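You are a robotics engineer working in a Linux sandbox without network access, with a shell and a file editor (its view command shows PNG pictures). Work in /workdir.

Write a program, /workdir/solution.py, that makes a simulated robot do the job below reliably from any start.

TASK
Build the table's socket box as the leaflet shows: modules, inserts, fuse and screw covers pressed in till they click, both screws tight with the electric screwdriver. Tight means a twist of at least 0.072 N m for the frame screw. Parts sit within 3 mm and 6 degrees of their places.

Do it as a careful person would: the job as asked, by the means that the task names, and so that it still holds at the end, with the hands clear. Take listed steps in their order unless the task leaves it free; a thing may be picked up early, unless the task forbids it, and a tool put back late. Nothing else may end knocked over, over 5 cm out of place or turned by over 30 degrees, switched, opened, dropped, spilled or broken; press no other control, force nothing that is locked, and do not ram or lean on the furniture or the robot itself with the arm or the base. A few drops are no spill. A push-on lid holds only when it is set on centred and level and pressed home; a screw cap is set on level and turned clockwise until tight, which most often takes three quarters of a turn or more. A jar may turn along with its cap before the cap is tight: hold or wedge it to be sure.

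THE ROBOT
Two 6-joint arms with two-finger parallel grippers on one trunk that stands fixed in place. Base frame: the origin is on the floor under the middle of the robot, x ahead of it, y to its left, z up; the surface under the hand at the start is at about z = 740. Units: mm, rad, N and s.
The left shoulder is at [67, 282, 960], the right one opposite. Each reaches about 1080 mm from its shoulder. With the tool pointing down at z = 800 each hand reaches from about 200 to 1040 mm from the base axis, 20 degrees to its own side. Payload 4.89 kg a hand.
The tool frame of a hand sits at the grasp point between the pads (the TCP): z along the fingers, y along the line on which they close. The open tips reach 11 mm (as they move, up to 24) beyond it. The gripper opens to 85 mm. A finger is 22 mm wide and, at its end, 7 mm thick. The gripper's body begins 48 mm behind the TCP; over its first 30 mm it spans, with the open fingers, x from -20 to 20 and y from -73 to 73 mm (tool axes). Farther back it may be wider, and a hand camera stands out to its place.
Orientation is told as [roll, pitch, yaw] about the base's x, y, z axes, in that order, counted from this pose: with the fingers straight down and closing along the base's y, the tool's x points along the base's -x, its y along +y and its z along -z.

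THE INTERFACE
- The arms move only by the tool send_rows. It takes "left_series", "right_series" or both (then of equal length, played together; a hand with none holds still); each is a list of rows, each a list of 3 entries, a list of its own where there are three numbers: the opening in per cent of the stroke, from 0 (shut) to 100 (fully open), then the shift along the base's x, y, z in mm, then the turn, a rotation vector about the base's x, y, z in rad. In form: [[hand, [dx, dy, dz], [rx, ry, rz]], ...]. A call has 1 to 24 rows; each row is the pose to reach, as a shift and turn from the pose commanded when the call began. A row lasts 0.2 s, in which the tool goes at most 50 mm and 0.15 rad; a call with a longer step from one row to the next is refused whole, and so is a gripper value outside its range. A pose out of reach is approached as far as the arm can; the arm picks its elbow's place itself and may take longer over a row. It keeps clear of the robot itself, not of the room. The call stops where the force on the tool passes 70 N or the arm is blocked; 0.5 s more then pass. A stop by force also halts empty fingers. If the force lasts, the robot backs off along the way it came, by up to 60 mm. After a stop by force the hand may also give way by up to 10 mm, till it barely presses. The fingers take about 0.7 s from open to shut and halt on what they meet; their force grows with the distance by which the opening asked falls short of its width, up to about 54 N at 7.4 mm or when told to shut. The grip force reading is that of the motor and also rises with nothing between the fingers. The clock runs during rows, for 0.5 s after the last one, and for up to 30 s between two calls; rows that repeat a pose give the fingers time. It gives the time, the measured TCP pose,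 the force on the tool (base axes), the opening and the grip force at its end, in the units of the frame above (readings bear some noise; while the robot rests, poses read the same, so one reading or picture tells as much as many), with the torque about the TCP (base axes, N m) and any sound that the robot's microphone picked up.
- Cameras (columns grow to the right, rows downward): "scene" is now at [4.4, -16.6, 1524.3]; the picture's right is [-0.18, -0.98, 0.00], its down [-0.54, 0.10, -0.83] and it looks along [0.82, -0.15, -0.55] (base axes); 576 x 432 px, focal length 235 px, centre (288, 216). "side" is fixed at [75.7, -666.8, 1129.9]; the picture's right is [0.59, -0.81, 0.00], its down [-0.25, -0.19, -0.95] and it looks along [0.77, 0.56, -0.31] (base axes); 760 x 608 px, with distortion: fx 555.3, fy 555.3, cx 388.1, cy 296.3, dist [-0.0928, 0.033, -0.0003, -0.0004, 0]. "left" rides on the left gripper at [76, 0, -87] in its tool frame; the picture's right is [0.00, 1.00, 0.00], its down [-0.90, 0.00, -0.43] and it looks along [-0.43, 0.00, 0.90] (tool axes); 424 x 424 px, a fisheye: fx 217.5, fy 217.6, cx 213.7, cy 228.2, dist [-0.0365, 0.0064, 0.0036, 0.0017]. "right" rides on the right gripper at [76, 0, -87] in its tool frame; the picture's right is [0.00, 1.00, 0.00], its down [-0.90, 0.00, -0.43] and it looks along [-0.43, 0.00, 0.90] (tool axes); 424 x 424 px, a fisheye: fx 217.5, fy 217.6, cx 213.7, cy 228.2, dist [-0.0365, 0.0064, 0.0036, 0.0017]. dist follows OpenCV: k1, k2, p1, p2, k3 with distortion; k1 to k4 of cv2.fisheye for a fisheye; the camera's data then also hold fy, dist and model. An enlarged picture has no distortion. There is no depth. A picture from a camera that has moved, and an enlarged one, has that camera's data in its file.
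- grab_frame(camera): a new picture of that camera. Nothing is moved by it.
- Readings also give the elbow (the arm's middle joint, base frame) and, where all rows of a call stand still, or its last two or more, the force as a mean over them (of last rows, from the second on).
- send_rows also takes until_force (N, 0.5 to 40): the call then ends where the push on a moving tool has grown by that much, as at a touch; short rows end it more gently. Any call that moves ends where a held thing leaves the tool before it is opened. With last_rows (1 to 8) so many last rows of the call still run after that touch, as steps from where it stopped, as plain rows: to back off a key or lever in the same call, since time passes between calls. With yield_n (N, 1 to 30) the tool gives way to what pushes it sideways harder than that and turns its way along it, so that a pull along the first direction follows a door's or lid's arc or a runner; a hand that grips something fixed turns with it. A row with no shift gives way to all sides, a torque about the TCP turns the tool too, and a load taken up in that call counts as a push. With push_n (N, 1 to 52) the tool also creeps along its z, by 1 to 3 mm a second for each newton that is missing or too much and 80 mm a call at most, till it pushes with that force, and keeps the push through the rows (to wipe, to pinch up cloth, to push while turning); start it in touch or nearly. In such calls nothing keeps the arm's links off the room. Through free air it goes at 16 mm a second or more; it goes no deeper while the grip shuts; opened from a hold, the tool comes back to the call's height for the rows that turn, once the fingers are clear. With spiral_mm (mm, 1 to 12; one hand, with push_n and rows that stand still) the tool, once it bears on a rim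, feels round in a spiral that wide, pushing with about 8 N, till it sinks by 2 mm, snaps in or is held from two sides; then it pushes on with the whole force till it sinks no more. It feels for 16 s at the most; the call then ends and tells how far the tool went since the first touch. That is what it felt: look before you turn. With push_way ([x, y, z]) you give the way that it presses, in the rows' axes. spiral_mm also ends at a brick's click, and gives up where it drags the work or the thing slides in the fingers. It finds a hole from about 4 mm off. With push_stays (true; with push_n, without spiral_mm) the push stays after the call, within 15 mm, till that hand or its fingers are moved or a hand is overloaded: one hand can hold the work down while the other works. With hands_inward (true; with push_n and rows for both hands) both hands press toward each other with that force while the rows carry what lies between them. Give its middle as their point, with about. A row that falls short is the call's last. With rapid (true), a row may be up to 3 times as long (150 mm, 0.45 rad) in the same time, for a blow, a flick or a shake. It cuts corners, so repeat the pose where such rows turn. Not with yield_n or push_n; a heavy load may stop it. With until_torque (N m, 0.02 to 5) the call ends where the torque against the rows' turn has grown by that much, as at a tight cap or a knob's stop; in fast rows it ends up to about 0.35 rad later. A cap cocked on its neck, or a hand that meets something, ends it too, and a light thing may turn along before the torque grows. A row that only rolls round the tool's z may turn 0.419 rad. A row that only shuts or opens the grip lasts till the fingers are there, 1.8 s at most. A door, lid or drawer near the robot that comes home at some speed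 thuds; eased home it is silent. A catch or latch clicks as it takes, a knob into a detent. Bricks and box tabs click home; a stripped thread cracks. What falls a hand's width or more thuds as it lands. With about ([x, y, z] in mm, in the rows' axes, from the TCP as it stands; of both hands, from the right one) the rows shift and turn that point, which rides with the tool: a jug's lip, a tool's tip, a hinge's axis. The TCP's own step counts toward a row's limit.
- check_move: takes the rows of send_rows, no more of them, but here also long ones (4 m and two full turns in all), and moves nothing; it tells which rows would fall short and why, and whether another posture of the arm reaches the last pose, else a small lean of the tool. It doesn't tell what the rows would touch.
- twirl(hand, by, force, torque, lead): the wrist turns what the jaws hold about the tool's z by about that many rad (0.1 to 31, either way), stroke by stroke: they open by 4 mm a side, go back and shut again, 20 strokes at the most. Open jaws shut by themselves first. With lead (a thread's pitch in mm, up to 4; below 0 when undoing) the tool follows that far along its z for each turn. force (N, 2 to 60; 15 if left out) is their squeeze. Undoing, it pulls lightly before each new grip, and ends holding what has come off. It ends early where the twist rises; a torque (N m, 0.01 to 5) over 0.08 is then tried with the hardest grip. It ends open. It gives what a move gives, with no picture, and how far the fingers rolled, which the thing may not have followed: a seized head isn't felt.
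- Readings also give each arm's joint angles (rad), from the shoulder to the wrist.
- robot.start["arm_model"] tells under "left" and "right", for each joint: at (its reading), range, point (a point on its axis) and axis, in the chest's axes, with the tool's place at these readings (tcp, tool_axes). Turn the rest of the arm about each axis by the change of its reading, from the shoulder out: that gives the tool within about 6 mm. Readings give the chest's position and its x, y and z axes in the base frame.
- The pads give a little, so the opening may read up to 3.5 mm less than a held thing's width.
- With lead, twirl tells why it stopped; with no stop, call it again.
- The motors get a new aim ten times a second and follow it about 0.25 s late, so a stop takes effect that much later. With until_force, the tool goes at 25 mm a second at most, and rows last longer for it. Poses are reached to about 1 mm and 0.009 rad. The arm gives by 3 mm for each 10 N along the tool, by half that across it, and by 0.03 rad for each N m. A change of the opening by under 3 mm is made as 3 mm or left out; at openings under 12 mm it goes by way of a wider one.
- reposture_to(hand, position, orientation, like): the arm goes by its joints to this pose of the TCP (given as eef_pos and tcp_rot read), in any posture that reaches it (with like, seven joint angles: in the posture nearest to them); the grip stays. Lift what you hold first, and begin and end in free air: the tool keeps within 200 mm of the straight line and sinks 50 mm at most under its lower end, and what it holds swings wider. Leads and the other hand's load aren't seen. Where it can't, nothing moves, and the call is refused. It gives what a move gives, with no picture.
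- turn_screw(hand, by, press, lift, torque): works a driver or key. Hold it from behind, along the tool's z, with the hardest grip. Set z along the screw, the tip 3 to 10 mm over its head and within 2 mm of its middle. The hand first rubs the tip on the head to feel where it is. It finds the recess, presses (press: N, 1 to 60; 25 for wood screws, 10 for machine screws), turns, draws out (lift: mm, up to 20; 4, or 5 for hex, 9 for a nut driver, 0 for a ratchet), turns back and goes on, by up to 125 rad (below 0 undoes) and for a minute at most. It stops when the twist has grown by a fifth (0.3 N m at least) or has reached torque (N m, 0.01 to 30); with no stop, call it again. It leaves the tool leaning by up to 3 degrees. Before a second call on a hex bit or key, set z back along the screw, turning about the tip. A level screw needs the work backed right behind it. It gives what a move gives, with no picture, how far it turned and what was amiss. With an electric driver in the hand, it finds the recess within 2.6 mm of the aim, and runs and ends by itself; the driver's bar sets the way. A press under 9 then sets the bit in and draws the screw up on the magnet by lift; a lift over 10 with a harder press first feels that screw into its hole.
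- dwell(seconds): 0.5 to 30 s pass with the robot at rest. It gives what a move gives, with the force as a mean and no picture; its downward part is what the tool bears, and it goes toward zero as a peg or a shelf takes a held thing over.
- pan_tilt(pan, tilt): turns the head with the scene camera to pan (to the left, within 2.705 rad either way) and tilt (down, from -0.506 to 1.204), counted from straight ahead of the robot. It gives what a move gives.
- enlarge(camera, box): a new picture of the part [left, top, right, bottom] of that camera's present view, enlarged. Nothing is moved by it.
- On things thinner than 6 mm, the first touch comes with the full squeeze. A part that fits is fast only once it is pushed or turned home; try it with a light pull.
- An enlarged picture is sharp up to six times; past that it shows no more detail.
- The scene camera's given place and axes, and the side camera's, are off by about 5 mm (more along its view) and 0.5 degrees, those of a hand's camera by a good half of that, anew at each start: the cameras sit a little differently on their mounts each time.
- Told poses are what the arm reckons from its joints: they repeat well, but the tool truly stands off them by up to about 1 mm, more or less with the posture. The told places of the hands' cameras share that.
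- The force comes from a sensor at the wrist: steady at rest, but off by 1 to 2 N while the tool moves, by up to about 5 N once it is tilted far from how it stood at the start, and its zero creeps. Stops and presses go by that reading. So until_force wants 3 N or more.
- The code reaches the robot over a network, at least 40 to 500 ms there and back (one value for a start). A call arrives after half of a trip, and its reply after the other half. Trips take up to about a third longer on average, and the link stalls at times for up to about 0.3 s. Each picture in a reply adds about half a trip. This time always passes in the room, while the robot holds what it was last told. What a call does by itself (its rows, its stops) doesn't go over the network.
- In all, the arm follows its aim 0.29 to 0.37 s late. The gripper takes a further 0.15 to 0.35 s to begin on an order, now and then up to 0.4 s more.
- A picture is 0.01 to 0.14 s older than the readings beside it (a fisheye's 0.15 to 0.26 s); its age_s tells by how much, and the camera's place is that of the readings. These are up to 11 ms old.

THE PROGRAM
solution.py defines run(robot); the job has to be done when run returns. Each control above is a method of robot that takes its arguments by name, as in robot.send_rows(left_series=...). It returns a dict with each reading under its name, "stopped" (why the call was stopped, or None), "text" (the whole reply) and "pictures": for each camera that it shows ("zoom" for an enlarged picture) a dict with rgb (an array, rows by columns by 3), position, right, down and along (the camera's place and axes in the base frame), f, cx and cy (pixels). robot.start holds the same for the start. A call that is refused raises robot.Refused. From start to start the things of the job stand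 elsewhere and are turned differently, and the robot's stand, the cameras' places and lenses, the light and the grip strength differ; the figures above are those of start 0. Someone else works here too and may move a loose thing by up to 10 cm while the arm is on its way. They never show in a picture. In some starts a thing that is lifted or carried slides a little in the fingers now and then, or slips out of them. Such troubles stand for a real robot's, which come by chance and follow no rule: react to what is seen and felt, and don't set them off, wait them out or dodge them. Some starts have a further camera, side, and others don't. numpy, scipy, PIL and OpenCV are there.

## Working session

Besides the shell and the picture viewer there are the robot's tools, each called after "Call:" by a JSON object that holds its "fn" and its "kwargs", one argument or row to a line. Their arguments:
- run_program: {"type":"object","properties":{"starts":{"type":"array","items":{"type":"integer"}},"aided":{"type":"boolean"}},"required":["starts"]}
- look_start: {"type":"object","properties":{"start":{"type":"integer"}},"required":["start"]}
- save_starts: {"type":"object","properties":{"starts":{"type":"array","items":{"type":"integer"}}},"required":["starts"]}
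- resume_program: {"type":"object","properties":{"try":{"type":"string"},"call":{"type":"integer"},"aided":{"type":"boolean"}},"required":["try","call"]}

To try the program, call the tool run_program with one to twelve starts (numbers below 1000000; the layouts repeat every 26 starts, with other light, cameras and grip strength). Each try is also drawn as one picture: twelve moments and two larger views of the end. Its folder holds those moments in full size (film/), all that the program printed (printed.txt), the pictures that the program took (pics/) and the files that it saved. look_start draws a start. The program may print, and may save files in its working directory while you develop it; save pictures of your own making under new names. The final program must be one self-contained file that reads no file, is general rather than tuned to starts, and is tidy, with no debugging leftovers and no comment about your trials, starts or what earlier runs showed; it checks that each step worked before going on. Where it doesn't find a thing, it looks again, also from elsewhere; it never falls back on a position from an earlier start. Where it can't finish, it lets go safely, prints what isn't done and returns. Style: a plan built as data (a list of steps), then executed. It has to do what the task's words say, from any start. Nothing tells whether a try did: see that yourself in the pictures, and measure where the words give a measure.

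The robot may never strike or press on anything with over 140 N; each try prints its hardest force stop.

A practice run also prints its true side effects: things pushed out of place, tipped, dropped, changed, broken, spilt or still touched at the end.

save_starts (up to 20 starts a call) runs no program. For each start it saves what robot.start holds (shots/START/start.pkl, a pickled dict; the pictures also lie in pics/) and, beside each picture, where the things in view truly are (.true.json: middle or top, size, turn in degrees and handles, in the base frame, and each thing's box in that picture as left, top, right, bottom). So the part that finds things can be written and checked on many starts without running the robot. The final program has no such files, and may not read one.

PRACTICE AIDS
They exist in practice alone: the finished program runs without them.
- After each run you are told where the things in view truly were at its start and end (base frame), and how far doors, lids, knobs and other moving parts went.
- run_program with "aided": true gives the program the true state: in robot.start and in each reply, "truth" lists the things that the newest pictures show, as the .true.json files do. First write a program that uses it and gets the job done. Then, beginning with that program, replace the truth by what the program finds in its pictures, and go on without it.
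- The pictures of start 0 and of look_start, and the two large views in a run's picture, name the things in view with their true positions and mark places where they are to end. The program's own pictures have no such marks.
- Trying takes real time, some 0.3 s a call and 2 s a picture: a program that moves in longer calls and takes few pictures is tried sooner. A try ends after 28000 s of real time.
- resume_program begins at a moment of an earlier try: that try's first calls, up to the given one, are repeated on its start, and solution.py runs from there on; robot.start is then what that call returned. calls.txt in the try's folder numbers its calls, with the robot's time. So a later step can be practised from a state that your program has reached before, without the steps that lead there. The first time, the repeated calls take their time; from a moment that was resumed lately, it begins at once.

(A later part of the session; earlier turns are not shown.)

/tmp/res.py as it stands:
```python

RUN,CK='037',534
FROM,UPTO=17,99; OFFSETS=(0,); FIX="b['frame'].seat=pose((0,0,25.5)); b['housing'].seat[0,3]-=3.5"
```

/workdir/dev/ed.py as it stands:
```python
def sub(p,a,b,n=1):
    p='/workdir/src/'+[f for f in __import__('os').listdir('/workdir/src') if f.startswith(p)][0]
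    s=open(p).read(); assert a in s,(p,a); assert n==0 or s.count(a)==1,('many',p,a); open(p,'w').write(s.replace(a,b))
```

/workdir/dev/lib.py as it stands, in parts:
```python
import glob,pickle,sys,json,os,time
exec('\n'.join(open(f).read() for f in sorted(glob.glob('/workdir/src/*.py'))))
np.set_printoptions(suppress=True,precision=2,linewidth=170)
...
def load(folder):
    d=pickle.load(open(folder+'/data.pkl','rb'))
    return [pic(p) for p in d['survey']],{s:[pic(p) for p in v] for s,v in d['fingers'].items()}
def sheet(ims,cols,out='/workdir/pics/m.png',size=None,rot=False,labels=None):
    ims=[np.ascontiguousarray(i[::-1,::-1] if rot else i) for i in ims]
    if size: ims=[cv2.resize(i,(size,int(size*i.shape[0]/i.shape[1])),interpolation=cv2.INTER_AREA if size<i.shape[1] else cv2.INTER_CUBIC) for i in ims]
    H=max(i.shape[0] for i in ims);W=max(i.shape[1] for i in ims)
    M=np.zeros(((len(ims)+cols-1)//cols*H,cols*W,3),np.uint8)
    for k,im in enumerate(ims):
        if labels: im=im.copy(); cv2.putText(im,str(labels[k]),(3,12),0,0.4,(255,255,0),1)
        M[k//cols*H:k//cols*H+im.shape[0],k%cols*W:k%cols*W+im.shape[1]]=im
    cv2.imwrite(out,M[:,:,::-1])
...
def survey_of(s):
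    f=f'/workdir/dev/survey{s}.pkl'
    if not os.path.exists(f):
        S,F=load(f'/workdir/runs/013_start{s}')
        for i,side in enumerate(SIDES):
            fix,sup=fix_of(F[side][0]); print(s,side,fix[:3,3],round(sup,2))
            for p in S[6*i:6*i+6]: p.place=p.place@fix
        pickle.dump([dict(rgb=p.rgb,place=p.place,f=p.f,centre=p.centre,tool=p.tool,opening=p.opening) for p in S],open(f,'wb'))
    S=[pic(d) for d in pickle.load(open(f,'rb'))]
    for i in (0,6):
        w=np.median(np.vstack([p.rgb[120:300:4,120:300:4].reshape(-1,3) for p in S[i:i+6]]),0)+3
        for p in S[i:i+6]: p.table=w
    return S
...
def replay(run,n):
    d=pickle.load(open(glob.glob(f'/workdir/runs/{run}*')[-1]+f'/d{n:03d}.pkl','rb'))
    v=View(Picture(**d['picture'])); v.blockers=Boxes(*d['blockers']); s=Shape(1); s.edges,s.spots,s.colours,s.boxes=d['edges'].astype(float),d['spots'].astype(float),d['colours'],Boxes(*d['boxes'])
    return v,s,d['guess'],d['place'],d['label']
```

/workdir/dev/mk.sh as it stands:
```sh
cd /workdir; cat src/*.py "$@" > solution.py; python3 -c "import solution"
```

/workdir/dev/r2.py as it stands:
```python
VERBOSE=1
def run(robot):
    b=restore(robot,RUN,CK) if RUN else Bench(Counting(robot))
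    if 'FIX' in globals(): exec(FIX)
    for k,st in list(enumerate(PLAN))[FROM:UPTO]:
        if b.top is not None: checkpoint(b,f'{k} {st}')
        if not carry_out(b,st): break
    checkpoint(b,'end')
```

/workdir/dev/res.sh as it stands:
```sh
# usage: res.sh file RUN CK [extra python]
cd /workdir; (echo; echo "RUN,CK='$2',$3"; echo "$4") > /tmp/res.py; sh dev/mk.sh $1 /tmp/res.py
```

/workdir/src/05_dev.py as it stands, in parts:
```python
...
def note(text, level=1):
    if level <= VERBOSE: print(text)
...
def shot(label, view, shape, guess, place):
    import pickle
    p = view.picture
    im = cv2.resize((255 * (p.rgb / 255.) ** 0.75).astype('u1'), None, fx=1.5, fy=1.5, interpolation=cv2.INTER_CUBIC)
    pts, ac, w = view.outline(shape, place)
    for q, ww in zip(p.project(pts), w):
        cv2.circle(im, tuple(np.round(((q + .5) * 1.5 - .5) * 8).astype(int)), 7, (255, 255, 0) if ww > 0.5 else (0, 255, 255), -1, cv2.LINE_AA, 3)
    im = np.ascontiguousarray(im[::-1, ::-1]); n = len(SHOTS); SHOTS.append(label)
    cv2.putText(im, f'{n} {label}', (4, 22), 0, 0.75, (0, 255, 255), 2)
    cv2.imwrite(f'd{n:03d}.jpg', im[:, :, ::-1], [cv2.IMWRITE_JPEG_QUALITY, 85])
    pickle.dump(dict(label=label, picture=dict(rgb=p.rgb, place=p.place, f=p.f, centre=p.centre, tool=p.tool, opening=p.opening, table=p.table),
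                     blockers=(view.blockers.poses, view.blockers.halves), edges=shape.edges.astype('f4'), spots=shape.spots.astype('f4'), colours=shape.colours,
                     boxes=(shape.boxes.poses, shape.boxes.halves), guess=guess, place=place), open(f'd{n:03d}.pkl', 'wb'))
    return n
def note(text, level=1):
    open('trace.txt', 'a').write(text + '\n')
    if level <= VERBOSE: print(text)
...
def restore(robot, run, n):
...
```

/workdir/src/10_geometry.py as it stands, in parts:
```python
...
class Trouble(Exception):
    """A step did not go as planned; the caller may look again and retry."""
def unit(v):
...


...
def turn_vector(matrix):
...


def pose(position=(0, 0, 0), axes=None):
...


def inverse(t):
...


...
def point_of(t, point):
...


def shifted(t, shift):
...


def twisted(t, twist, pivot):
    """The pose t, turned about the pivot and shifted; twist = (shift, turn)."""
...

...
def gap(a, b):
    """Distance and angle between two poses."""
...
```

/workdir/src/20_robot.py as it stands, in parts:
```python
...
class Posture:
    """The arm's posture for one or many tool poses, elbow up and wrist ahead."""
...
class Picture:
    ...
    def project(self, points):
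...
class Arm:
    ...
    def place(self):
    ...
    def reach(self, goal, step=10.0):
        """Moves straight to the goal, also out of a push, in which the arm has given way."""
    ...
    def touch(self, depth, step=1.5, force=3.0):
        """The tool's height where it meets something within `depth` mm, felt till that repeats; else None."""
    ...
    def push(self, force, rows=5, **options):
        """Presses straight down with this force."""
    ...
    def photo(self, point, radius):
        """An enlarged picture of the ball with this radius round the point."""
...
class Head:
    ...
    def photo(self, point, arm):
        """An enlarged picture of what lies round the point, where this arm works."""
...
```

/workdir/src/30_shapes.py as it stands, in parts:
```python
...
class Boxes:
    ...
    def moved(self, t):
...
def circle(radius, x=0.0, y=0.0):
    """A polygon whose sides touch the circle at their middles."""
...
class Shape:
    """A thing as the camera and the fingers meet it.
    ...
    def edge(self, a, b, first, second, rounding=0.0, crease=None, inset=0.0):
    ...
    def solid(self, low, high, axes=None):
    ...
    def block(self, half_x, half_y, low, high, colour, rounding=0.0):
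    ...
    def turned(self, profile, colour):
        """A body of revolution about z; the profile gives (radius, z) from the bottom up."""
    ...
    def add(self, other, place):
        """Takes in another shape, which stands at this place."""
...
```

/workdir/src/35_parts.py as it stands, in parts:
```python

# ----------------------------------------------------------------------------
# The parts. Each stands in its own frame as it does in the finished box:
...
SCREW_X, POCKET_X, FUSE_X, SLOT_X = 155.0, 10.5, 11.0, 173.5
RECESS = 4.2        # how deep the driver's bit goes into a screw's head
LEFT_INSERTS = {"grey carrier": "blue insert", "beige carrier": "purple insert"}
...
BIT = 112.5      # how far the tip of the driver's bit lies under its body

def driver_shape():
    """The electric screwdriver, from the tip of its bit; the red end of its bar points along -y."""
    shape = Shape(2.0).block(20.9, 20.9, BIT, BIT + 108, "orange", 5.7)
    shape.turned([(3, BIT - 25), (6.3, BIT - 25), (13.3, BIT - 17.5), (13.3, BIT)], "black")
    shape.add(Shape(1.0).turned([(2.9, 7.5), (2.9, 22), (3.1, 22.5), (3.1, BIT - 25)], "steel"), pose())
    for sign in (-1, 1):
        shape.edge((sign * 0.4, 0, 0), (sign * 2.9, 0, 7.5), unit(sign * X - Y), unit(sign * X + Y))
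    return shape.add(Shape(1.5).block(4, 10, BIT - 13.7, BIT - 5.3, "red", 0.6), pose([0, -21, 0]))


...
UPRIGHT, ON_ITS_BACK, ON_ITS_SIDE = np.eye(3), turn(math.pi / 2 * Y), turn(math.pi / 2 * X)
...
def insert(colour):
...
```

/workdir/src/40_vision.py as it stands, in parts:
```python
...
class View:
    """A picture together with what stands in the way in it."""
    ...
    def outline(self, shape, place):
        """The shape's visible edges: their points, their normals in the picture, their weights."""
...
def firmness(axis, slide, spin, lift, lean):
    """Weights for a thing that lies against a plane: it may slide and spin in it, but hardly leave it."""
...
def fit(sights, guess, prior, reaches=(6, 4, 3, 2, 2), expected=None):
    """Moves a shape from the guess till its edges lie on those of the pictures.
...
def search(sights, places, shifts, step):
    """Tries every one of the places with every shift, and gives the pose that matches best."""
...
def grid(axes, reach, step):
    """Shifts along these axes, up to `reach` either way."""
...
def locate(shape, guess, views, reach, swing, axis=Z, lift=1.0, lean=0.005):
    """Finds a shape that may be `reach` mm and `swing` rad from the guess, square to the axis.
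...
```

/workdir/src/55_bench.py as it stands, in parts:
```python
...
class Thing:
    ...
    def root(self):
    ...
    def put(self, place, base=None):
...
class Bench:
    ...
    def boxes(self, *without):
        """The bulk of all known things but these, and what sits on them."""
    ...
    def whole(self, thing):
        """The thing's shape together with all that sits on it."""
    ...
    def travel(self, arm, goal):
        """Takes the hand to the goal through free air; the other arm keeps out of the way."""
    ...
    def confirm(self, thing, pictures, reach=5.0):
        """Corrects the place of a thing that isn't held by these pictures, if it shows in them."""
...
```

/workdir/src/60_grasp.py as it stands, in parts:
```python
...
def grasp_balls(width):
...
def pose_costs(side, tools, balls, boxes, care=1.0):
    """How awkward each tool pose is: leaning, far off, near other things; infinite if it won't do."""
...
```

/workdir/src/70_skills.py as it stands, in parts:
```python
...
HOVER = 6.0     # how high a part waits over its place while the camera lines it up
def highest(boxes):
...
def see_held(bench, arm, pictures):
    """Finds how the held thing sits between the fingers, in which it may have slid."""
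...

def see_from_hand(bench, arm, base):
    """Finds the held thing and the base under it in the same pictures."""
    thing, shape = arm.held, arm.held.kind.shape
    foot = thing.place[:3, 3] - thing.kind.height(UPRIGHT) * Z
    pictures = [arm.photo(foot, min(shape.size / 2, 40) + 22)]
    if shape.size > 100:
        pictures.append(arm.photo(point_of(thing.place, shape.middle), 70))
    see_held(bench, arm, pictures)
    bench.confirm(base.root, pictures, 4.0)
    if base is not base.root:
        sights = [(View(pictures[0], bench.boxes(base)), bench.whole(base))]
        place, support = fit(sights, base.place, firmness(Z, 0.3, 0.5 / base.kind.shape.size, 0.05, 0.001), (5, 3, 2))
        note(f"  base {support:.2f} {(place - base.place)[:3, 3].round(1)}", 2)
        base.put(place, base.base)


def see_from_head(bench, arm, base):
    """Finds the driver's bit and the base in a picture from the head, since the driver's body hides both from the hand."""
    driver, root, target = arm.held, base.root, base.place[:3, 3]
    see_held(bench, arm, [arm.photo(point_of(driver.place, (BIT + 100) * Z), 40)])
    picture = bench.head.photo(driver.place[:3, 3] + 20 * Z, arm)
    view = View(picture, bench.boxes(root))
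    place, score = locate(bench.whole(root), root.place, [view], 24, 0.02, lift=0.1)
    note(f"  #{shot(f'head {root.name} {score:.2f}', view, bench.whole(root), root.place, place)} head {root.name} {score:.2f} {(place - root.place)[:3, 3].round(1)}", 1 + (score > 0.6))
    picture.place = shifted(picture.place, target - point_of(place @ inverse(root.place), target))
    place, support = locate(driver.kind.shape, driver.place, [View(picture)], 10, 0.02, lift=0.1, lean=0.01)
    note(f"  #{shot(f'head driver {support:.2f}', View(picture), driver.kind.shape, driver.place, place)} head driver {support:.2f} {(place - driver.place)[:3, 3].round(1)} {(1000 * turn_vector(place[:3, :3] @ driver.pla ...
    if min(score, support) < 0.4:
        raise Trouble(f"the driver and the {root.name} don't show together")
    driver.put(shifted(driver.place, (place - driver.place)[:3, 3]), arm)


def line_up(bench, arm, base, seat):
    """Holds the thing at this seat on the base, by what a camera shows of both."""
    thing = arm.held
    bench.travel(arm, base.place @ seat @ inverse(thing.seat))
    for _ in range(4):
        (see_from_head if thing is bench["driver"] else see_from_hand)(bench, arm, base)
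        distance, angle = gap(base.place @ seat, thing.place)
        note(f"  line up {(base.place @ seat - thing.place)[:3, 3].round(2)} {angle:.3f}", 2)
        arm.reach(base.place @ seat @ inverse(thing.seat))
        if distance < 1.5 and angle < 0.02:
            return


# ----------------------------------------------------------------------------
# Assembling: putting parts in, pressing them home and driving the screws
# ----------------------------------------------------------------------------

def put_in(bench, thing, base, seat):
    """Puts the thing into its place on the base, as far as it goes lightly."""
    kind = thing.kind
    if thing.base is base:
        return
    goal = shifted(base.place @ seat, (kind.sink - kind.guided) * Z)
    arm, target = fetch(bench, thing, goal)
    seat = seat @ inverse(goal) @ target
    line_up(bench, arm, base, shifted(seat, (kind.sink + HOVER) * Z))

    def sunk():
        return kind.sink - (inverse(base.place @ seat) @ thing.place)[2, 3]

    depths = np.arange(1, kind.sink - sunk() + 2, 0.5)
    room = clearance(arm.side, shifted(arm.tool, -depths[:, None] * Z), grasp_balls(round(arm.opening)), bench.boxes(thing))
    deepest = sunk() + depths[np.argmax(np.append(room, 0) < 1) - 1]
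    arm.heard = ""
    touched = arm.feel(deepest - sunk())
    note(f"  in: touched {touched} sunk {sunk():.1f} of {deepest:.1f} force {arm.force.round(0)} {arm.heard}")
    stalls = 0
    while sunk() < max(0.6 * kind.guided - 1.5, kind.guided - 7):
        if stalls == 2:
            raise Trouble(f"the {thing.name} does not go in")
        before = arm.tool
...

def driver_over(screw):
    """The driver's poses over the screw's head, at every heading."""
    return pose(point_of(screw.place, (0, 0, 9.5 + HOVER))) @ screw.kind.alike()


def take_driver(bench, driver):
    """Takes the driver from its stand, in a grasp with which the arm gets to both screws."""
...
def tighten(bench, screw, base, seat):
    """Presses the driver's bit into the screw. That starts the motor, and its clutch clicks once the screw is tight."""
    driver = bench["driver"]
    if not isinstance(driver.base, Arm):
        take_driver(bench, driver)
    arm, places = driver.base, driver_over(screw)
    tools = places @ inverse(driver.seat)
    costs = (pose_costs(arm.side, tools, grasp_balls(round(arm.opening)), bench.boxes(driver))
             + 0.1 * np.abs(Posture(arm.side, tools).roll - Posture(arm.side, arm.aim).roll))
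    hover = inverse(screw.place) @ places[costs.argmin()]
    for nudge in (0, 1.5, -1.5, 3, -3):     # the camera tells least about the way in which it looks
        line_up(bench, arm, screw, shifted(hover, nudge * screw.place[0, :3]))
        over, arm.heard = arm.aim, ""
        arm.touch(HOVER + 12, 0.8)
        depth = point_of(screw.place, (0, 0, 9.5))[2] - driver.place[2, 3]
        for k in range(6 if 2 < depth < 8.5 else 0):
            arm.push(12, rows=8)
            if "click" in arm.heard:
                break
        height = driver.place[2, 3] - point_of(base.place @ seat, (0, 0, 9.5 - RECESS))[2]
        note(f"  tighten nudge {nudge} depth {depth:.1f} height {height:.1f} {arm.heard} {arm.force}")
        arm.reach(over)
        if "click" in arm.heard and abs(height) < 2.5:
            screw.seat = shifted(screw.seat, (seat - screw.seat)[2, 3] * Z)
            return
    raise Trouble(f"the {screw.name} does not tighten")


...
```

```bash
cd /workdir && cat > /tmp/v.py <<'EOF'
import sys; sys.path.insert(0,'/workdir/dev'); sys.path.insert(0,'/workdir')
from lib import *
run=sys.argv[1]; tiles=[]
for n in map(int,sys.argv[2].split(',')):
    v,s,g,pl,label=replay(run,n); p=v.picture
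    c=p.project(replay(run,n+('driver' not in label))[3][:3,3]+10*Z) if 'driver' in label else p.project(replay(run,n+1)[3][:3,3]+10*Z)
    K=5; x0,y0=int(c[0]-40),int(c[1]-45)
    im=cv2.resize(p.rgb[y0:y0+90,x0:x0+80],None,fx=K,fy=K,interpolation=cv2.INTER_CUBIC)
    pts,ac,w=v.outline(s,pl)
    for q in p.project(pts): cv2.circle(im,tuple(np.round((q-(x0,y0)+.5)*K-.5).astype(int)),1,(255,255,0),-1)
    cv2.putText(im,f'{n} {label}',(3,14),0,0.5,(0,255,255),1); tiles.append(im)
rows=[np.hstack(tiles[k:k+4]) for k in range(0,len(tiles),4)]
cv2.imwrite('/workdir/pics/m.png',np.vstack(rows)[:,:,::-1])
EOF
python3 /tmp/v.py 039 2,3,8,9,14,15,20,21; grep -v "^      " runs/039_start6/trace.txt | cut -c1-150
```

```text
ck 534 17 tighten the screw 1
driver: r w42 30>30 c0.9
  #0 confirm driver 0.83 [ 4.  -1.  -0.3]
  take: touched None floor 187.4 force [-1.  2. -2.]
  take: width 41.9 force [-1.  2. -2.] seat [ 0.2 -0.1  0.4]
  #1 held 0.96 [-0.4 -0.2  0.1] -0.1 true-est [ -0.6   1.1 -15.4] tilt 0/0
  #2 head housing 0.84 [ 2.1  5.  -0.1]
  #3 head driver 0.73 [ 0.9 -0.7 -0. ] [-9.  4. 31.]
  line up [-0.05  1.02  0.23] 0.006
  tighten nudge 0 depth 0.9 height 7.5  [-1.1  1.  -3.5]
  #4 held 0.97 [-0.6 -0.9 -0.4] -0.1 true-est [ -2.8   0.2 -15.7] tilt 0/0
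  #5 head housing 0.84 [ 1.9  4.9 -0.1]
  #6 head driver 0.65 [2.2 0.3 0. ] [  5.  -2. -16.]
  line up [-2.14 -0.87 -0.09] 0.005
  #7 held 0.96 [-2.5 -0.5 -1.5] -0.2 true-est [ -0.4   1.2 -15.5] tilt 0/0
  #8 head housing 0.84 [ 2.   4.9 -0.1]
  #9 head driver 0.70 [ 1.5 -0.2 -0. ] [  3.   6. -28.]
  line up [1.08 0.59 0.11] 0.004
  tighten nudge 1.5 depth 2.9 height 0.4 heard: click [-1.3  0.7  8.4]
ck 565 18 tighten the screw 2
  #10 held 0.96 [-1.5 -0.5 -0.9] -0.1 
  #11 head housing 0.82 [0.7 3.2 0.1]
  #12 head driver 0.77 [-0.4 -1.8 -0. ] [-3.  4.  8.]
  line up [1.95 1.27 0.98] 0.003
  #13 held 0.60 [-0.1 -0.5  0.5] -0.0 
  #14 head housing 0.81 [0.6 3.1 0.1]
  #15 head driver 0.75 [-0.  -0.2 -0. ] [-3.  4. 12.]
  line up [-0.07  0.15  1.3 ] 0.003
  tighten nudge 0 depth 1.3 height 7.1  [-1.2  1.4 -4.7]
  #16 held 0.66 [-2.3 -0.8  1.1] -0.2 
  #17 head housing 0.82 [0.6 3.1 0.1]
  #18 head driver 0.76 [ 3.4 -1.3 -0. ] [-1.  5. 10.]
  line up [-2.35  0.64  2.01] 0.004
  #19 held 0.39 [-2.  -1.4 -0.3] -0.1 
  #20 head housing 0.82 [0.6 3.1 0.1]
  #21 head driver 0.78 [ 1.9 -1.3 -0. ] [-1. 12.  5.]
  line up [0.88 0.67 1.04] 0.009
  #22 held 0.33 [-1.5 -1.5 -0.5] -0.1 
ck 583 end
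```

View /workdir/pics/m.png

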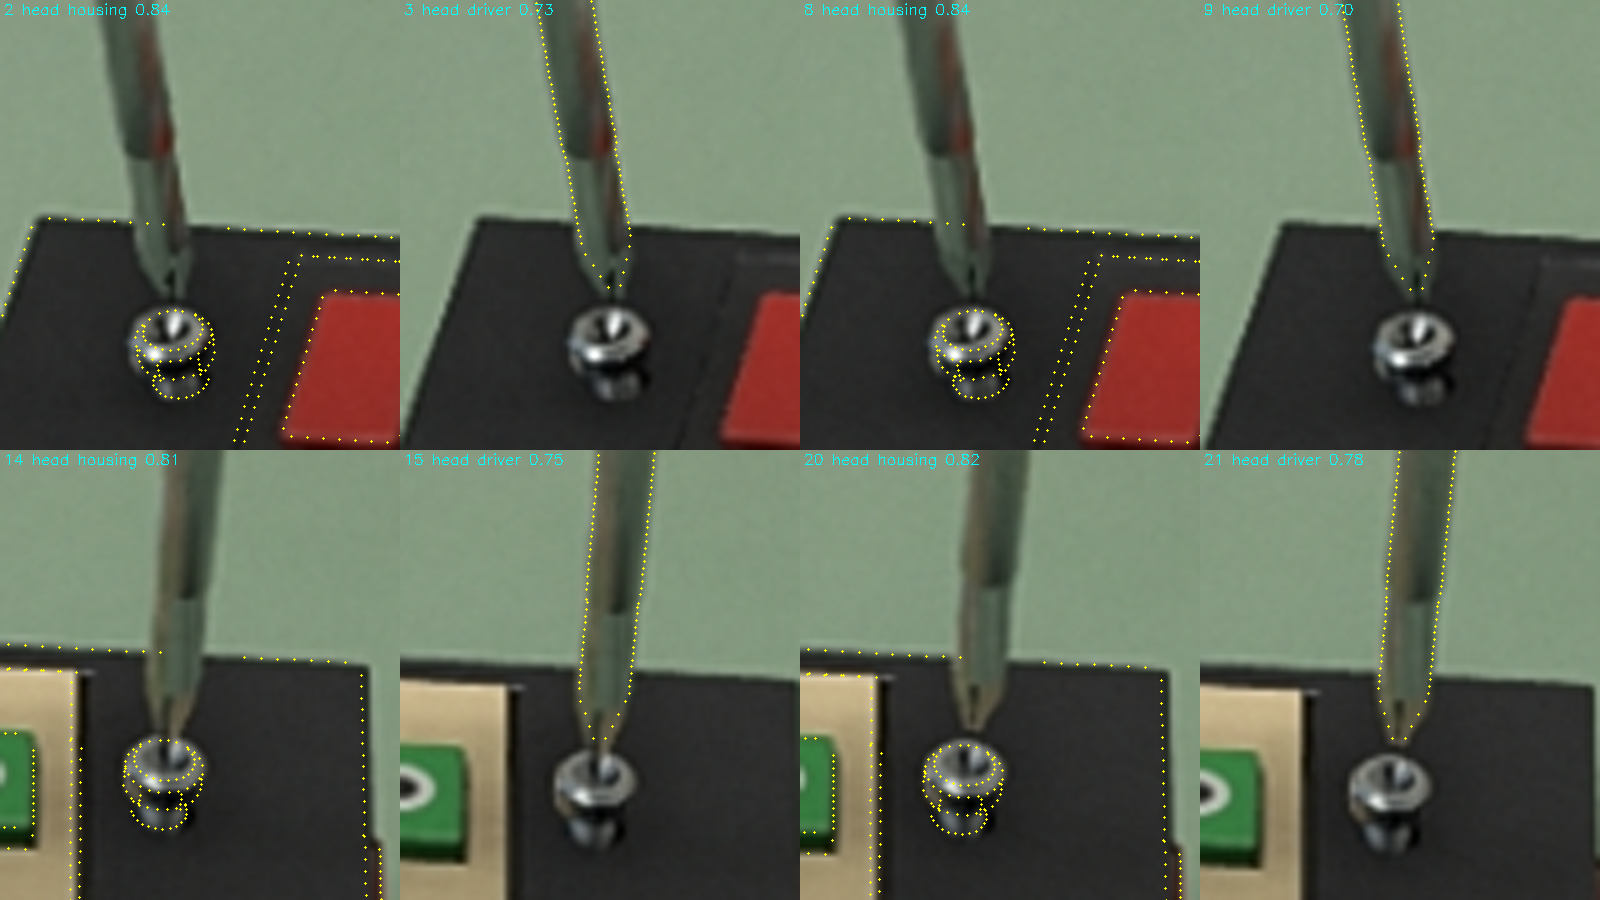

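```bash
cd /workdir && cat > /tmp/e.py <<'EOF'
exec(open('/workdir/dev/ed.py').read())
sub('70', '''    driver.put(shifted(driver.place, (place - driver.place)[:3, 3]), arm)
''', '''    root.put(shifted(root.place, (driver.place - place)[:3, 3]))
''')
EOF
python3 /tmp/e.py; cat > dev/x1.py <<'EOF'
def run(robot):
    b=restore(robot,RUN,CK); b['frame'].seat=pose((0,0,25.5)); b['housing'].seat[0,3]-=3.5
    d=b['driver']; take_driver(b,d); arm=d.base
    for name in ('screw 1','screw 2'):
        screw=b[name]
        places=driver_over(screw); tools=places@inverse(d.seat)
        costs=pose_costs(arm.side,tools,grasp_balls(42),b.boxes(d))+0.1*np.abs(Posture(arm.side,tools).roll-Posture(arm.side,arm.aim).roll)
        hover=inverse(screw.place)@places[costs.argmin()]
        line_up(b,arm,screw,hover); over=arm.aim
        arm.reach(shifted(over,14*X)); arm.touch(25,0.8); print('frame touch',d.place[2,3],'frame top',b['frame'].place[2,3]+5.5); arm.reach(shifted(over,14*X))
        for dx in (-2,-1,0,1,2,3,4):
            arm.reach(shifted(over,dx*X)); at=d.place[:3,3]-screw.place[:3,3]
            arm.touch(14,0.8); print(name,at[:2].round(1),'depth',round(screw.place[2,3]+9.5-d.place[2,3],1),(d.place-screw.place)[:2,3].round(1))
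            arm.reach(shifted(over,dx*X))
EOF
sh dev/res.sh dev/x1.py 037 534 ""; python3 -c "
import json,glob
for t in json.load(open(glob.glob('shots/6/pics/*scene*.true.json')[0])) if 1 else []:
    if isinstance(t,dict) and ('driver' in t['name'] or 'stand' in t['name'] or 'cover' in t['name']): print(t)"
```

```text
(no output)
```

Call:
{"fn": "resume_program", "kwargs": {
  "try": "runs/037_start6",
  "call": 534,
  "aided": true
}}

```text
start 6: the program ran to its end; ended at 1227 s after 87 calls; force stops 0; side effects: tbox driver power is still touched; picture: runs/040_start6/film.png
truly, at the start (base frame, mm): socket box housing middle [796.0, 59.0, 760.0], turned -94.0 degrees; power inlet middle [922.0, -59.0, 753.0], turned 177.0 degrees; cable grommet middle [709.0, -197.0, 753.0], turned -30.0 degrees; trim frame middle [710.0, 50.0, 745.0], turned -90.0 degrees; switch module middle [854.0, 348.0, 763.0], turned -163.0 degrees; mains module middle [669.0, 453.0, 762.0], turned 22.0 degrees; mains module middle [919.0, 504.0, 762.0], turned -17.0 degrees; charger module middle [888.0, 236.0, 762.0], turned 167.0 degrees; grey jack carrier middle [756.0, 309.0, 762.0], turned 27.0 degrees; beige jack carrier middle [751.0, 417.0, 762.0], turned -163.0 degrees; blue network insert middle [657.0, -360.0, 747.0], turned 164.0 degrees; yellow network insert middle [653.0, 29.0, 747.0], turned 171.0 degrees; purple video insert middle [746.0, -362.0, 747.0], turned 128.0 degrees; green audio insert middle [909.0, -5.0, 747.0], turned -148.0 degrees; fuse carrier middle [729.0, -267.0, 746.0], turned 6.0 degrees; frame screw middle [655.0, -110.0, 744.0], turned -58.0 degrees
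truly, at the end (base frame, mm): socket box housing middle [796.0, 59.0, 760.0], turned -93.0 degrees; power inlet middle [806.0, 232.0, 767.0], turned 87.0 degrees; cable grommet middle [785.0, -114.0, 767.0], turned -94.0 degrees; trim frame middle [796.0, 59.0, 785.0], turned -94.0 degrees; switch module middle [803.0, 181.0, 771.0], turned -93.0 degrees; mains module middle [800.0, 133.0, 770.0], turned -93.0 degrees; mains module middle [797.0, 84.0, 770.0], turned -94.0 degrees; charger module middle [794.0, 35.0, 770.0], turned 87.0 degrees; grey jack carrier middle [791.0, -14.0, 770.0], turned -93.0 degrees; beige jack carrier middle [789.0, -63.0, 770.0], turned 87.0 degrees; blue network insert middle [792.0, -4.0, 782.0], turned -94.0 degrees; yellow network insert middle [791.0, -25.0, 782.0], turned 86.0 degrees; purple video insert middle [789.0, -53.0, 782.0], turned -93.0 degrees; green audio insert middle [788.0, -74.0, 782.0], turned -93.0 degrees; fuse carrier middle [803.0, 170.0, 784.0], turned -168.0 degrees; frame screw middle [805.0, 214.0, 789.0], turned 122.0 degrees
driver: r w42 30>30 c0.9
  #3 head driver 0.68 [ 0.3 -0.6 -0. ] [  2.   7. -32.]
frame touch 789.5272250048214 frame top 790.3914430017642
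screw 1 [-2.5 -0.4] depth 1.4 [-1.3 -0.2]
screw 1 [-1.8  1. ] depth 1.1 [-1.1 -1.6]
screw 1 [-0.7  0.4] depth 3.3 [0.8 1.1]
screw 1 [-0.4 -0.8] depth 2.8 [0.5 0.6]
screw 1 [ 1.9 -1.5] depth 1.4 [ 2.  -1.2]
screw 1 [2.9 0.7] depth 1.1 [2.9 0.9]
screw 1 [ 3.8 -1. ] depth 1.0 [ 4.5 -1. ]
  #4 held 0.95 [6.4 0.  3.8] 2.1 
  #6 head driver 0.76 [-6.3 -1.  -0. ] [-8.  6. 13.]
  #9 head driver 0.76 [ 3.  -1.2 -0. ] [-9.  6. 11.]
  #12 head driver 0.79 [ 0.3  0.5 -0. ] [-9.  4.  9.]
frame touch 789.2669360980636 frame top 790.4548123097283
screw 2 [-2.2  0.5] depth 7.9 [-2.1  1.1]
screw 2 [-0.1 -0.1] depth 7.8 [-0.6 -0.3]
screw 2 [ 0.9 -0.5] depth 6.5 [-0.1  0.5]
screw 2 [ 2.2 -0.1] depth 6.7 [0.  0.4]
screw 2 [ 3.1 -2. ] depth 1.0 [ 3.2 -1.5]
screw 2 [3.5 1.1] depth 0.7 [4.  0.5]
screw 2 [ 2.9 -1.1] depth 1.2 [ 3.6 -0.9]
```

```bash
cd /workdir && cat > /tmp/e.py <<'EOF'
exec(open('/workdir/dev/ed.py').read())
sub('35', '''def driver_shape():
    """The electric screwdriver, from the tip of its bit; the red end of its bar points along -y."""
''', '''def bit_shape():
    """The outline of the end of the driver's bit, for a camera that looks along y."""
    shape = Shape(0.4).edge((-0.6, 0, 0), (0.6, 0, 0), -Y, -Y)
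    for sign in (-1, 1):
        shape.edge((sign * 0.9, 0, 0.3), (sign * 2.9, 0, 6.5), -Y, -Y)
        shape.add(Shape(1.5).edge((sign * 2.9, 0, 7.5), (sign * 2.9, 0, 21), -Y, -Y), pose())
    return shape


def driver_shape():
    """The electric screwdriver, from the tip of its bit; the red end of its bar points along -y."""
''')
sub('35', '''    shape.add(Shape(1.0).turned([(2.9, 7.5), (2.9, 22), (3.1, 22.5), (3.1, BIT - 25)], "steel"), pose())
    for sign in (-1, 1):
        shape.edge((sign * 0.4, 0, 0), (sign * 2.9, 0, 7.5), unit(sign * X - Y), unit(sign * X + Y))
''', '''    shape.turned([(3, 7.5), (3, BIT - 25)], "steel").solid((-0.5, -0.5, 0), (0.5, 0.5, 7.5))
''')
EOF
python3 /tmp/e.py; sh dev/mk.sh; cat > /tmp/v.py <<'EOF'
import sys; sys.path.insert(0,'/workdir/dev'); sys.path.insert(0,'/workdir')
from lib import *
tiles=[]
for run,n in [('039',k) for k in (3,6,9,12,15,18,21)]+[('040',k) for k in (3,6,9,12)]+[('039',3)]:
    v,s,g,pl,label=replay(run,n); p=v.picture
    way=unit((pl[:3,3]-p.eye)*(1,1,0)); tip=pose(pl[:3,3],np.column_stack([np.cross(way,Z),way,Z])); sights=[(v,bit_shape())]
    t=search(sights,[tip],grid([way],7,0.3),0.3)
    t2,sup=fit(sights,t,firmness(Z,2,0.01,0.05,0.01),(2,2,1.5))
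    c=p.project(pl[:3,3]+5*Z)
    K=8; x0,y0=int(c[0]-25),int(c[1]-25)
    im=cv2.resize(p.rgb[y0:y0+50,x0:x0+50],None,fx=K,fy=K,interpolation=cv2.INTER_CUBIC)
    pts,ac,w=v.outline(bit_shape(),t2)
    for q in p.project(pts): cv2.circle(im,tuple(np.round((q-(x0,y0)+.5)*K-.5).astype(int)),1,(255,255,0),-1)
    cv2.putText(im,f'{run} {n} {(t-tip)[0,3]:.1f} {(t2-tip)[:2,3].round(1)} {sup:.2f}',(3,14),0,0.5,(0,255,255),1); tiles.append(im)
rows=[np.hstack(tiles[k:k+4]) for k in range(0,len(tiles),4)]
cv2.imwrite('/workdir/pics/m.png',np.vstack(rows)[:,:,::-1])
EOF
python3 /tmp/v.py
```

```text
(no output)
```

View /workdir/pics/m.png

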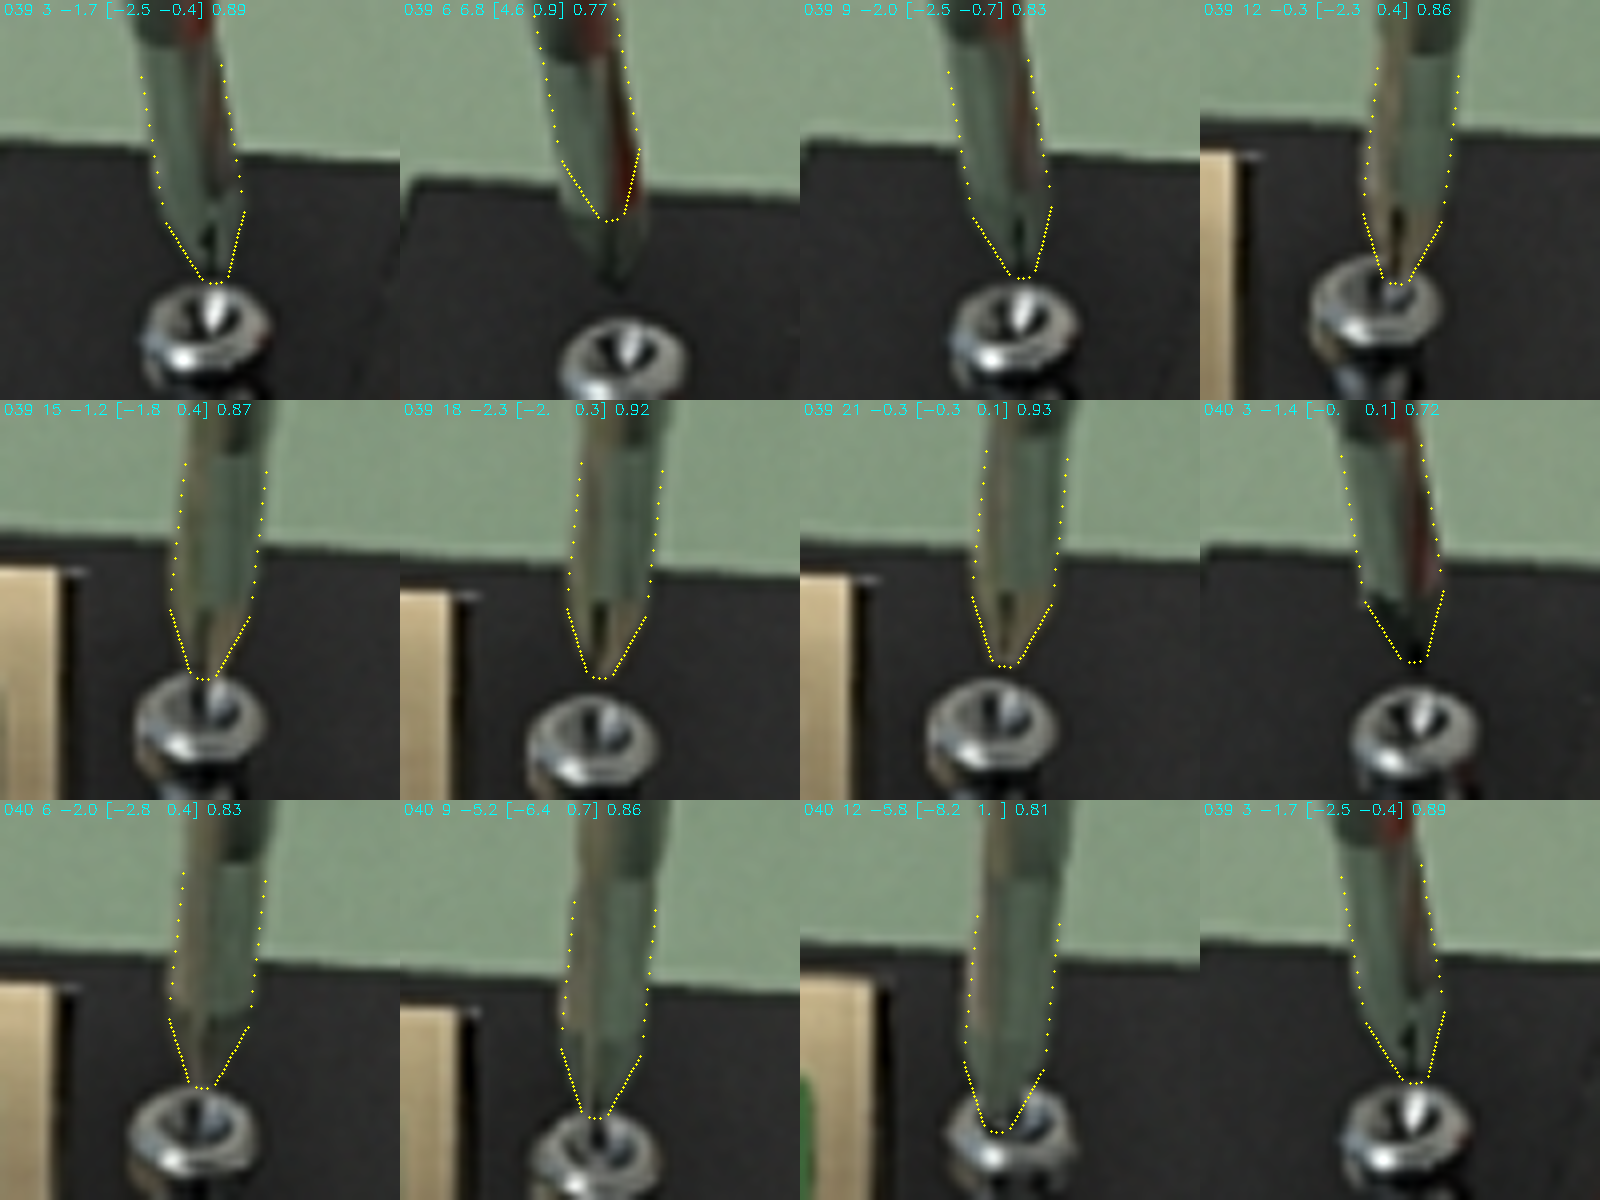

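```bash
cd /workdir && cat > /tmp/v.py <<'EOF'
import sys; sys.path.insert(0,'/workdir/dev'); sys.path.insert(0,'/workdir')
from lib import *
tiles=[]
def lower():
    shape=Shape(1.5).turned([(3, BIT - 25), (6.3, BIT - 25), (13.3, BIT - 17.5), (13.3, BIT)], "black")
    shape.turned([(3, 7.5), (3, BIT - 25)], "steel").solid((-20,-20,BIT),(20,20,BIT+108))
    return shape.add(Shape(1.0).block(4, 10, BIT - 13.7, BIT - 5.3, "red", 0.6), pose([0, -21, 0]))
for run,n in [('039',k) for k in (3,6,9,12,15,18,21)]+[('040',k) for k in (3,6,9,12)]:
    v,s,g,pl,label=replay(run,n); p=v.picture
    way=unit((pl[:3,3]-p.eye)*(1,1,0)); tip=pose(pl[:3,3],np.column_stack([np.cross(way,Z),way,Z])); sights=[(v,bit_shape())]
    t2,sup=fit(sights,search(sights,[tip],grid([way],7,0.3),0.3),firmness(Z,2,0.01,0.05,0.01),(2,2,1.5))
    c=p.tool[:3,1]; out=[]
    for sh in (driver_shape(),lower()):
        prior=firmness(c,3,0.03,3,0.002); prior[2,2]=100
        gs=[twisted(g,np.concatenate([np.zeros(3),a*c]),g[:3,3]+100*Z) for a in np.arange(-4,5)*0.012]
        q=search([(v,sh)],gs,grid([X,Y],8,0.8),0.8)
        q,s2=fit([(v,sh)],q,prior,(3,2,2,2))
        out.append(f'{(q-t2)[:2,3].round(1)} {s2:.2f} swing {1000*turn_vector(q[:3,:3]@g[:3,:3].T)@c:.0f}')
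    print(run,n,'old',(pl-t2)[:2,3].round(1),'|',' | '.join(out), c.round(2))
    if n in(3,15,12):
        cc=p.project(pl[:3,3]+100*Z); K=5; x0,y0=int(cc[0]-40),int(cc[1]-50)
        im=cv2.resize(p.rgb[y0:y0+100,x0:x0+80],None,fx=K,fy=K,interpolation=cv2.INTER_CUBIC)
        for u in p.project(v.outline(driver_shape(),q)[0]): cv2.circle(im,tuple(np.round((u-(x0,y0)+.5)*K-.5).astype(int)),1,(255,255,0),-1)
        tiles.append(im)
cv2.imwrite('/workdir/pics/m.png',np.hstack(tiles[:4])[:,:,::-1])
EOF
python3 /tmp/v.py
```

```text
039 3 old [2.5 0.4] | [-3.6 -0.9] 0.76 swing -57 | [-3.8 -1. ] 0.79 swing -54 [ 0.26 -0.97  0.  ]
039 6 old [-4.6 -0.9] | [-13.7  -3.4] 0.78 swing -66 | [-10.7  -2.6] 0.80 swing -36 [ 0.25 -0.97  0.  ]
039 9 old [2.5 0.7] | [-4.3 -1.2] 0.77 swing -58 | [-3.5 -1. ] 0.79 swing -49 [ 0.25 -0.97  0.  ]
039 12 old [ 2.3 -0.4] | [ 1.  -0.2] 0.87 swing -15 | [-0.8  0. ] 0.85 swing -24 [ 0. -1.  0.]
039 15 old [ 1.8 -0.4] | [ 0.8 -0.2] 0.85 swing -13 | [-1.3  0. ] 0.84 swing -27 [ 0. -1.  0.]
039 18 old [ 2.  -0.3] | [-2.5  0.2] 0.87 swing -38 | [-2.6  0.2] 0.85 swing -40 [ 0. -1.  0.]
039 21 old [ 0.3 -0.1] | [-0.  0.] 0.87 swing -18 | [-2.2  0.2] 0.86 swing -34 [ 0. -1.  0.]
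040 3 old [ 0.  -0.1] | [-7. -2.] 0.77 swing -64 | [-4.9 -1.5] 0.81 swing -41 [ 0.26 -0.97  0.  ]
040 6 old [ 2.8 -0.4] | [ 1.6 -0.1] 0.85 swing -42 | [ 2.5 -0.1] 0.82 swing -15 [-0. -1. -0.]
040 9 old [ 6.4 -0.7] | [-3.7  0.5] 0.89 swing -81 | [-4.1  0.5] 0.86 swing -84 [ 0. -1. -0.]
040 12 old [ 8.2 -1. ] | [-2.1  0.3] 0.89 swing -81 | [-2.6  0.3] 0.86 swing -85 [ 0. -1. -0.]
```

View /workdir/pics/m.png

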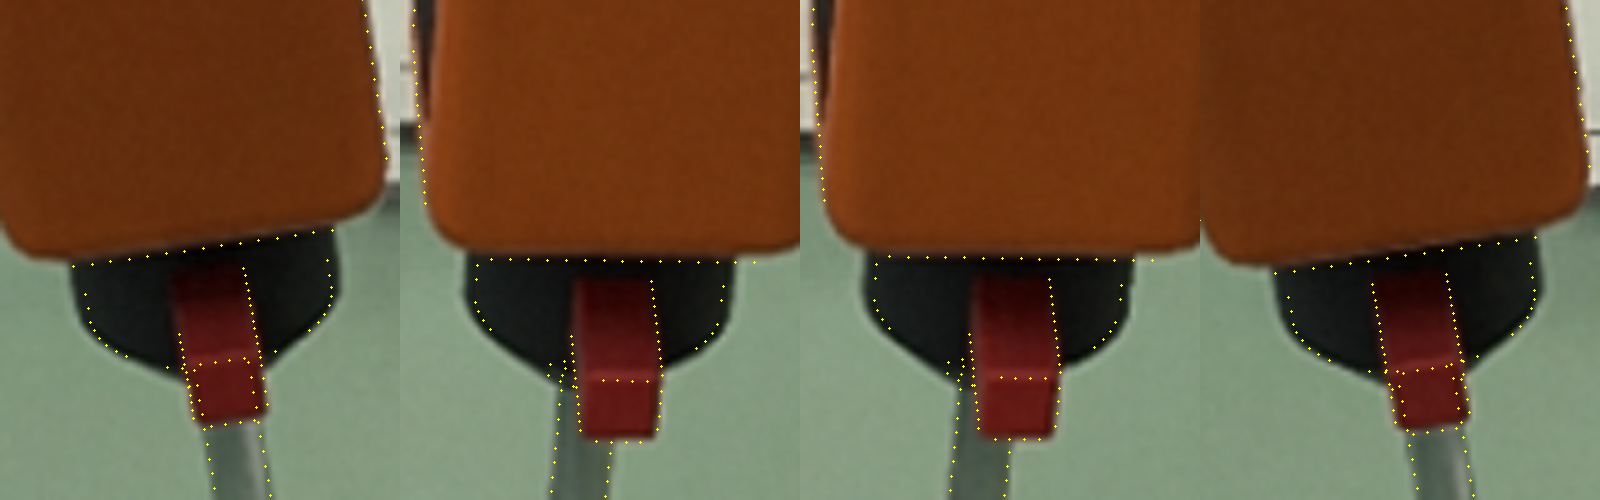

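```bash
cd /workdir && cat > /tmp/e.py <<'EOF'
exec(open('/workdir/dev/ed.py').read())
s=open('/workdir/src/35_parts.py').read(); a=s.index('def bit_shape'); b=s.index('def driver_shape'); open('/workdir/src/35_parts.py','w').write(s[:a]+s[b:])
sub('35', '(6.3, BIT - 25), (13.3, BIT - 17.5), (13.3, BIT)]', '(6.3, BIT - 25), (14.4, BIT - 16.5), (14.4, BIT)]')
sub('35', "RECESS = 4.2 ", "RECESS = 2.8 ")
s=open('/workdir/src/70_skills.py').read()
a=s.index('def see_from_hand('); b=s.index('# ------', a)
s=s[:a]+'''def line_up(bench, arm, base, seat):
    """Holds the thing at this seat on the base, by what the hand's camera shows of both."""
    thing, root, shape = arm.held, base.root, arm.held.kind.shape
    bench.travel(arm, base.place @ seat @ inverse(thing.seat))
    for _ in range(4):
        foot = thing.place[:3, 3] - thing.kind.height(UPRIGHT) * Z
        pictures = [arm.photo(foot, min(shape.size / 2, 40) + 22)]
        if shape.size > 100:
            pictures.append(arm.photo(point_of(thing.place, shape.middle), 70))
        see_held(bench, arm, pictures)
        bench.confirm(root, pictures, 4.0)
        if base is not root:
            sights = [(View(pictures[0], bench.boxes(base)), bench.whole(base))]
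            place, support = fit(sights, base.place, firmness(Z, 0.3, 0.5 / base.kind.shape.size, 0.05, 0.001), (5, 3, 2))
            note(f"  base {support:.2f} {(place - base.place)[:3, 3].round(1)}", 2)
            base.put(place, base.base)
        distance, angle = gap(base.place @ seat, thing.place)
        note(f"  line up {(base.place @ seat - thing.place)[:3, 3].round(2)} {angle:.3f}", 2)
        arm.reach(base.place @ seat @ inverse(thing.seat))
        if distance < 1.5 and angle < 0.02:
            return


def aim_bit(bench, arm, base, seat):
    """Holds the driver at this seat on the base. Its body hides the bit from the hand's camera,
    so a touch beside the place tells the bit's height, and the head's camera the rest."""
    driver, root, ground, target = arm.held, base.root, base.base or base, base.place @ seat
    aside = math.copysign(13, (inverse(ground.place) @ target)[0, 3]) * ground.place[:3, 0]
    bench.travel(arm, shifted(target, aside + HOVER * Z) @ inverse(driver.seat))
    if arm.touch(35) is None:
        raise Trouble(f"the bit does not meet the {ground.name}")
    error = highest(ground.kind.shape.boxes.moved(ground.place)) - driver.place[2, 3]
    note(f"  bit height {error:.1f}")
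    driver.put(shifted(driver.place, error * Z), arm)
    arm.reach(shifted(target, aside) @ inverse(driver.seat))
    arm.reach(target @ inverse(driver.seat))
    picture = bench.head.photo(target[:3, 3] + 20 * Z, arm)
    view = View(picture, bench.boxes(root))
    place, score = locate(bench.whole(root), root.place, [view], 24, 0.02, lift=0.1)
    note(f"  #{shot(f'head {root.name} {score:.2f}', view, bench.whole(root), root.place, place)} head {root.name} {score:.2f} {(place - root.place)[:3, 3].round(1)}", 1 + (score > 0.6))
    picture.place = shifted(picture.place, (target - place @ inverse(root.place) @ target)[:3, 3])
    place, support = locate(driver.kind.shape, driver.place, [View(picture)], 10, 0, lift=0.1)
    note(f"  #{shot(f'head driver {support:.2f}', View(picture), driver.kind.shape, driver.place, place)} head driver {support:.2f} {(place - driver.place)[:3, 3].round(1)} {(1000 * turn_vector(place[:3, :3] @ driver.place[:3, :3].T)).round(0)}", 1)
    if min(score, support) < 0.4:
        raise Trouble(f"the driver and the {root.name} don't show together")
    driver.put(shifted(driver.place, (place - driver.place)[:3, 3]), arm)
    arm.reach(target @ inverse(driver.seat))


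'''+s[b:]
a=s.index('    for nudge in (0, 1.5'); b=s.index('    raise Trouble(f"the {screw.name} does not tighten")')
s=s[:a]+'''    aim_bit(bench, arm, screw, hover)
    aimed, head = arm.aim, point_of(screw.place, (0, 0, 9.5))[2]
    for nudge in SEARCH:
        arm.reach(shifted(aimed, nudge))
        arm.heard, at = "", (driver.place - screw.place)[:2, 3]
        arm.touch(HOVER + 13, 0.8)
        depth = head - driver.place[2, 3]
        for k in range(5 if 1 < depth < 7.3 else 0):
            arm.push(12, rows=8)
            if "click" in arm.heard:
                break
        height = driver.place[2, 3] - point_of(base.place @ seat, (0, 0, 9.5 - RECESS))[2]
        note(f"  tighten nudge {nudge} at {at.round(1)} depth {depth:.1f} height {height:.1f} {arm.heard} {arm.force}")
        arm.reach(shifted(aimed, nudge))
        if "click" in arm.heard and abs(height) < 2.5:
            screw.seat = shifted(screw.seat, (seat - screw.seat)[2, 3] * Z)
            return
'''+s[b:]
s=s.replace('''def driver_over(screw):''','''# Where the bit feels for a screw's recess; the head's camera tells least about the way ahead.
SEARCH = [(x, y, 0) for y in (0, 1.5, -1.5) for x in (0, -2, 2, -4, 4, -6, 6)[:5 if y else 7]]


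def driver_over(screw):''')
s=s.replace("    line_up(bench, arm, base, shifted(seat, (kind.sink + HOVER) * Z))", "    (aim_bit if thing.name == \"driver\" else line_up)(bench, arm, base, shifted(seat, (kind.sink + HOVER) * Z))")
open('/workdir/src/70_skills.py','w').write(s)
EOF
python3 /tmp/e.py && sh dev/res.sh dev/r2.py 037 534 "FROM,UPTO=17,99; OFFSETS=(0,); FIX=\"b['frame'].seat=pose((0,0,25.5)); b['housing'].seat[0,3]-=3.5\""
```

```text
(no output)
```

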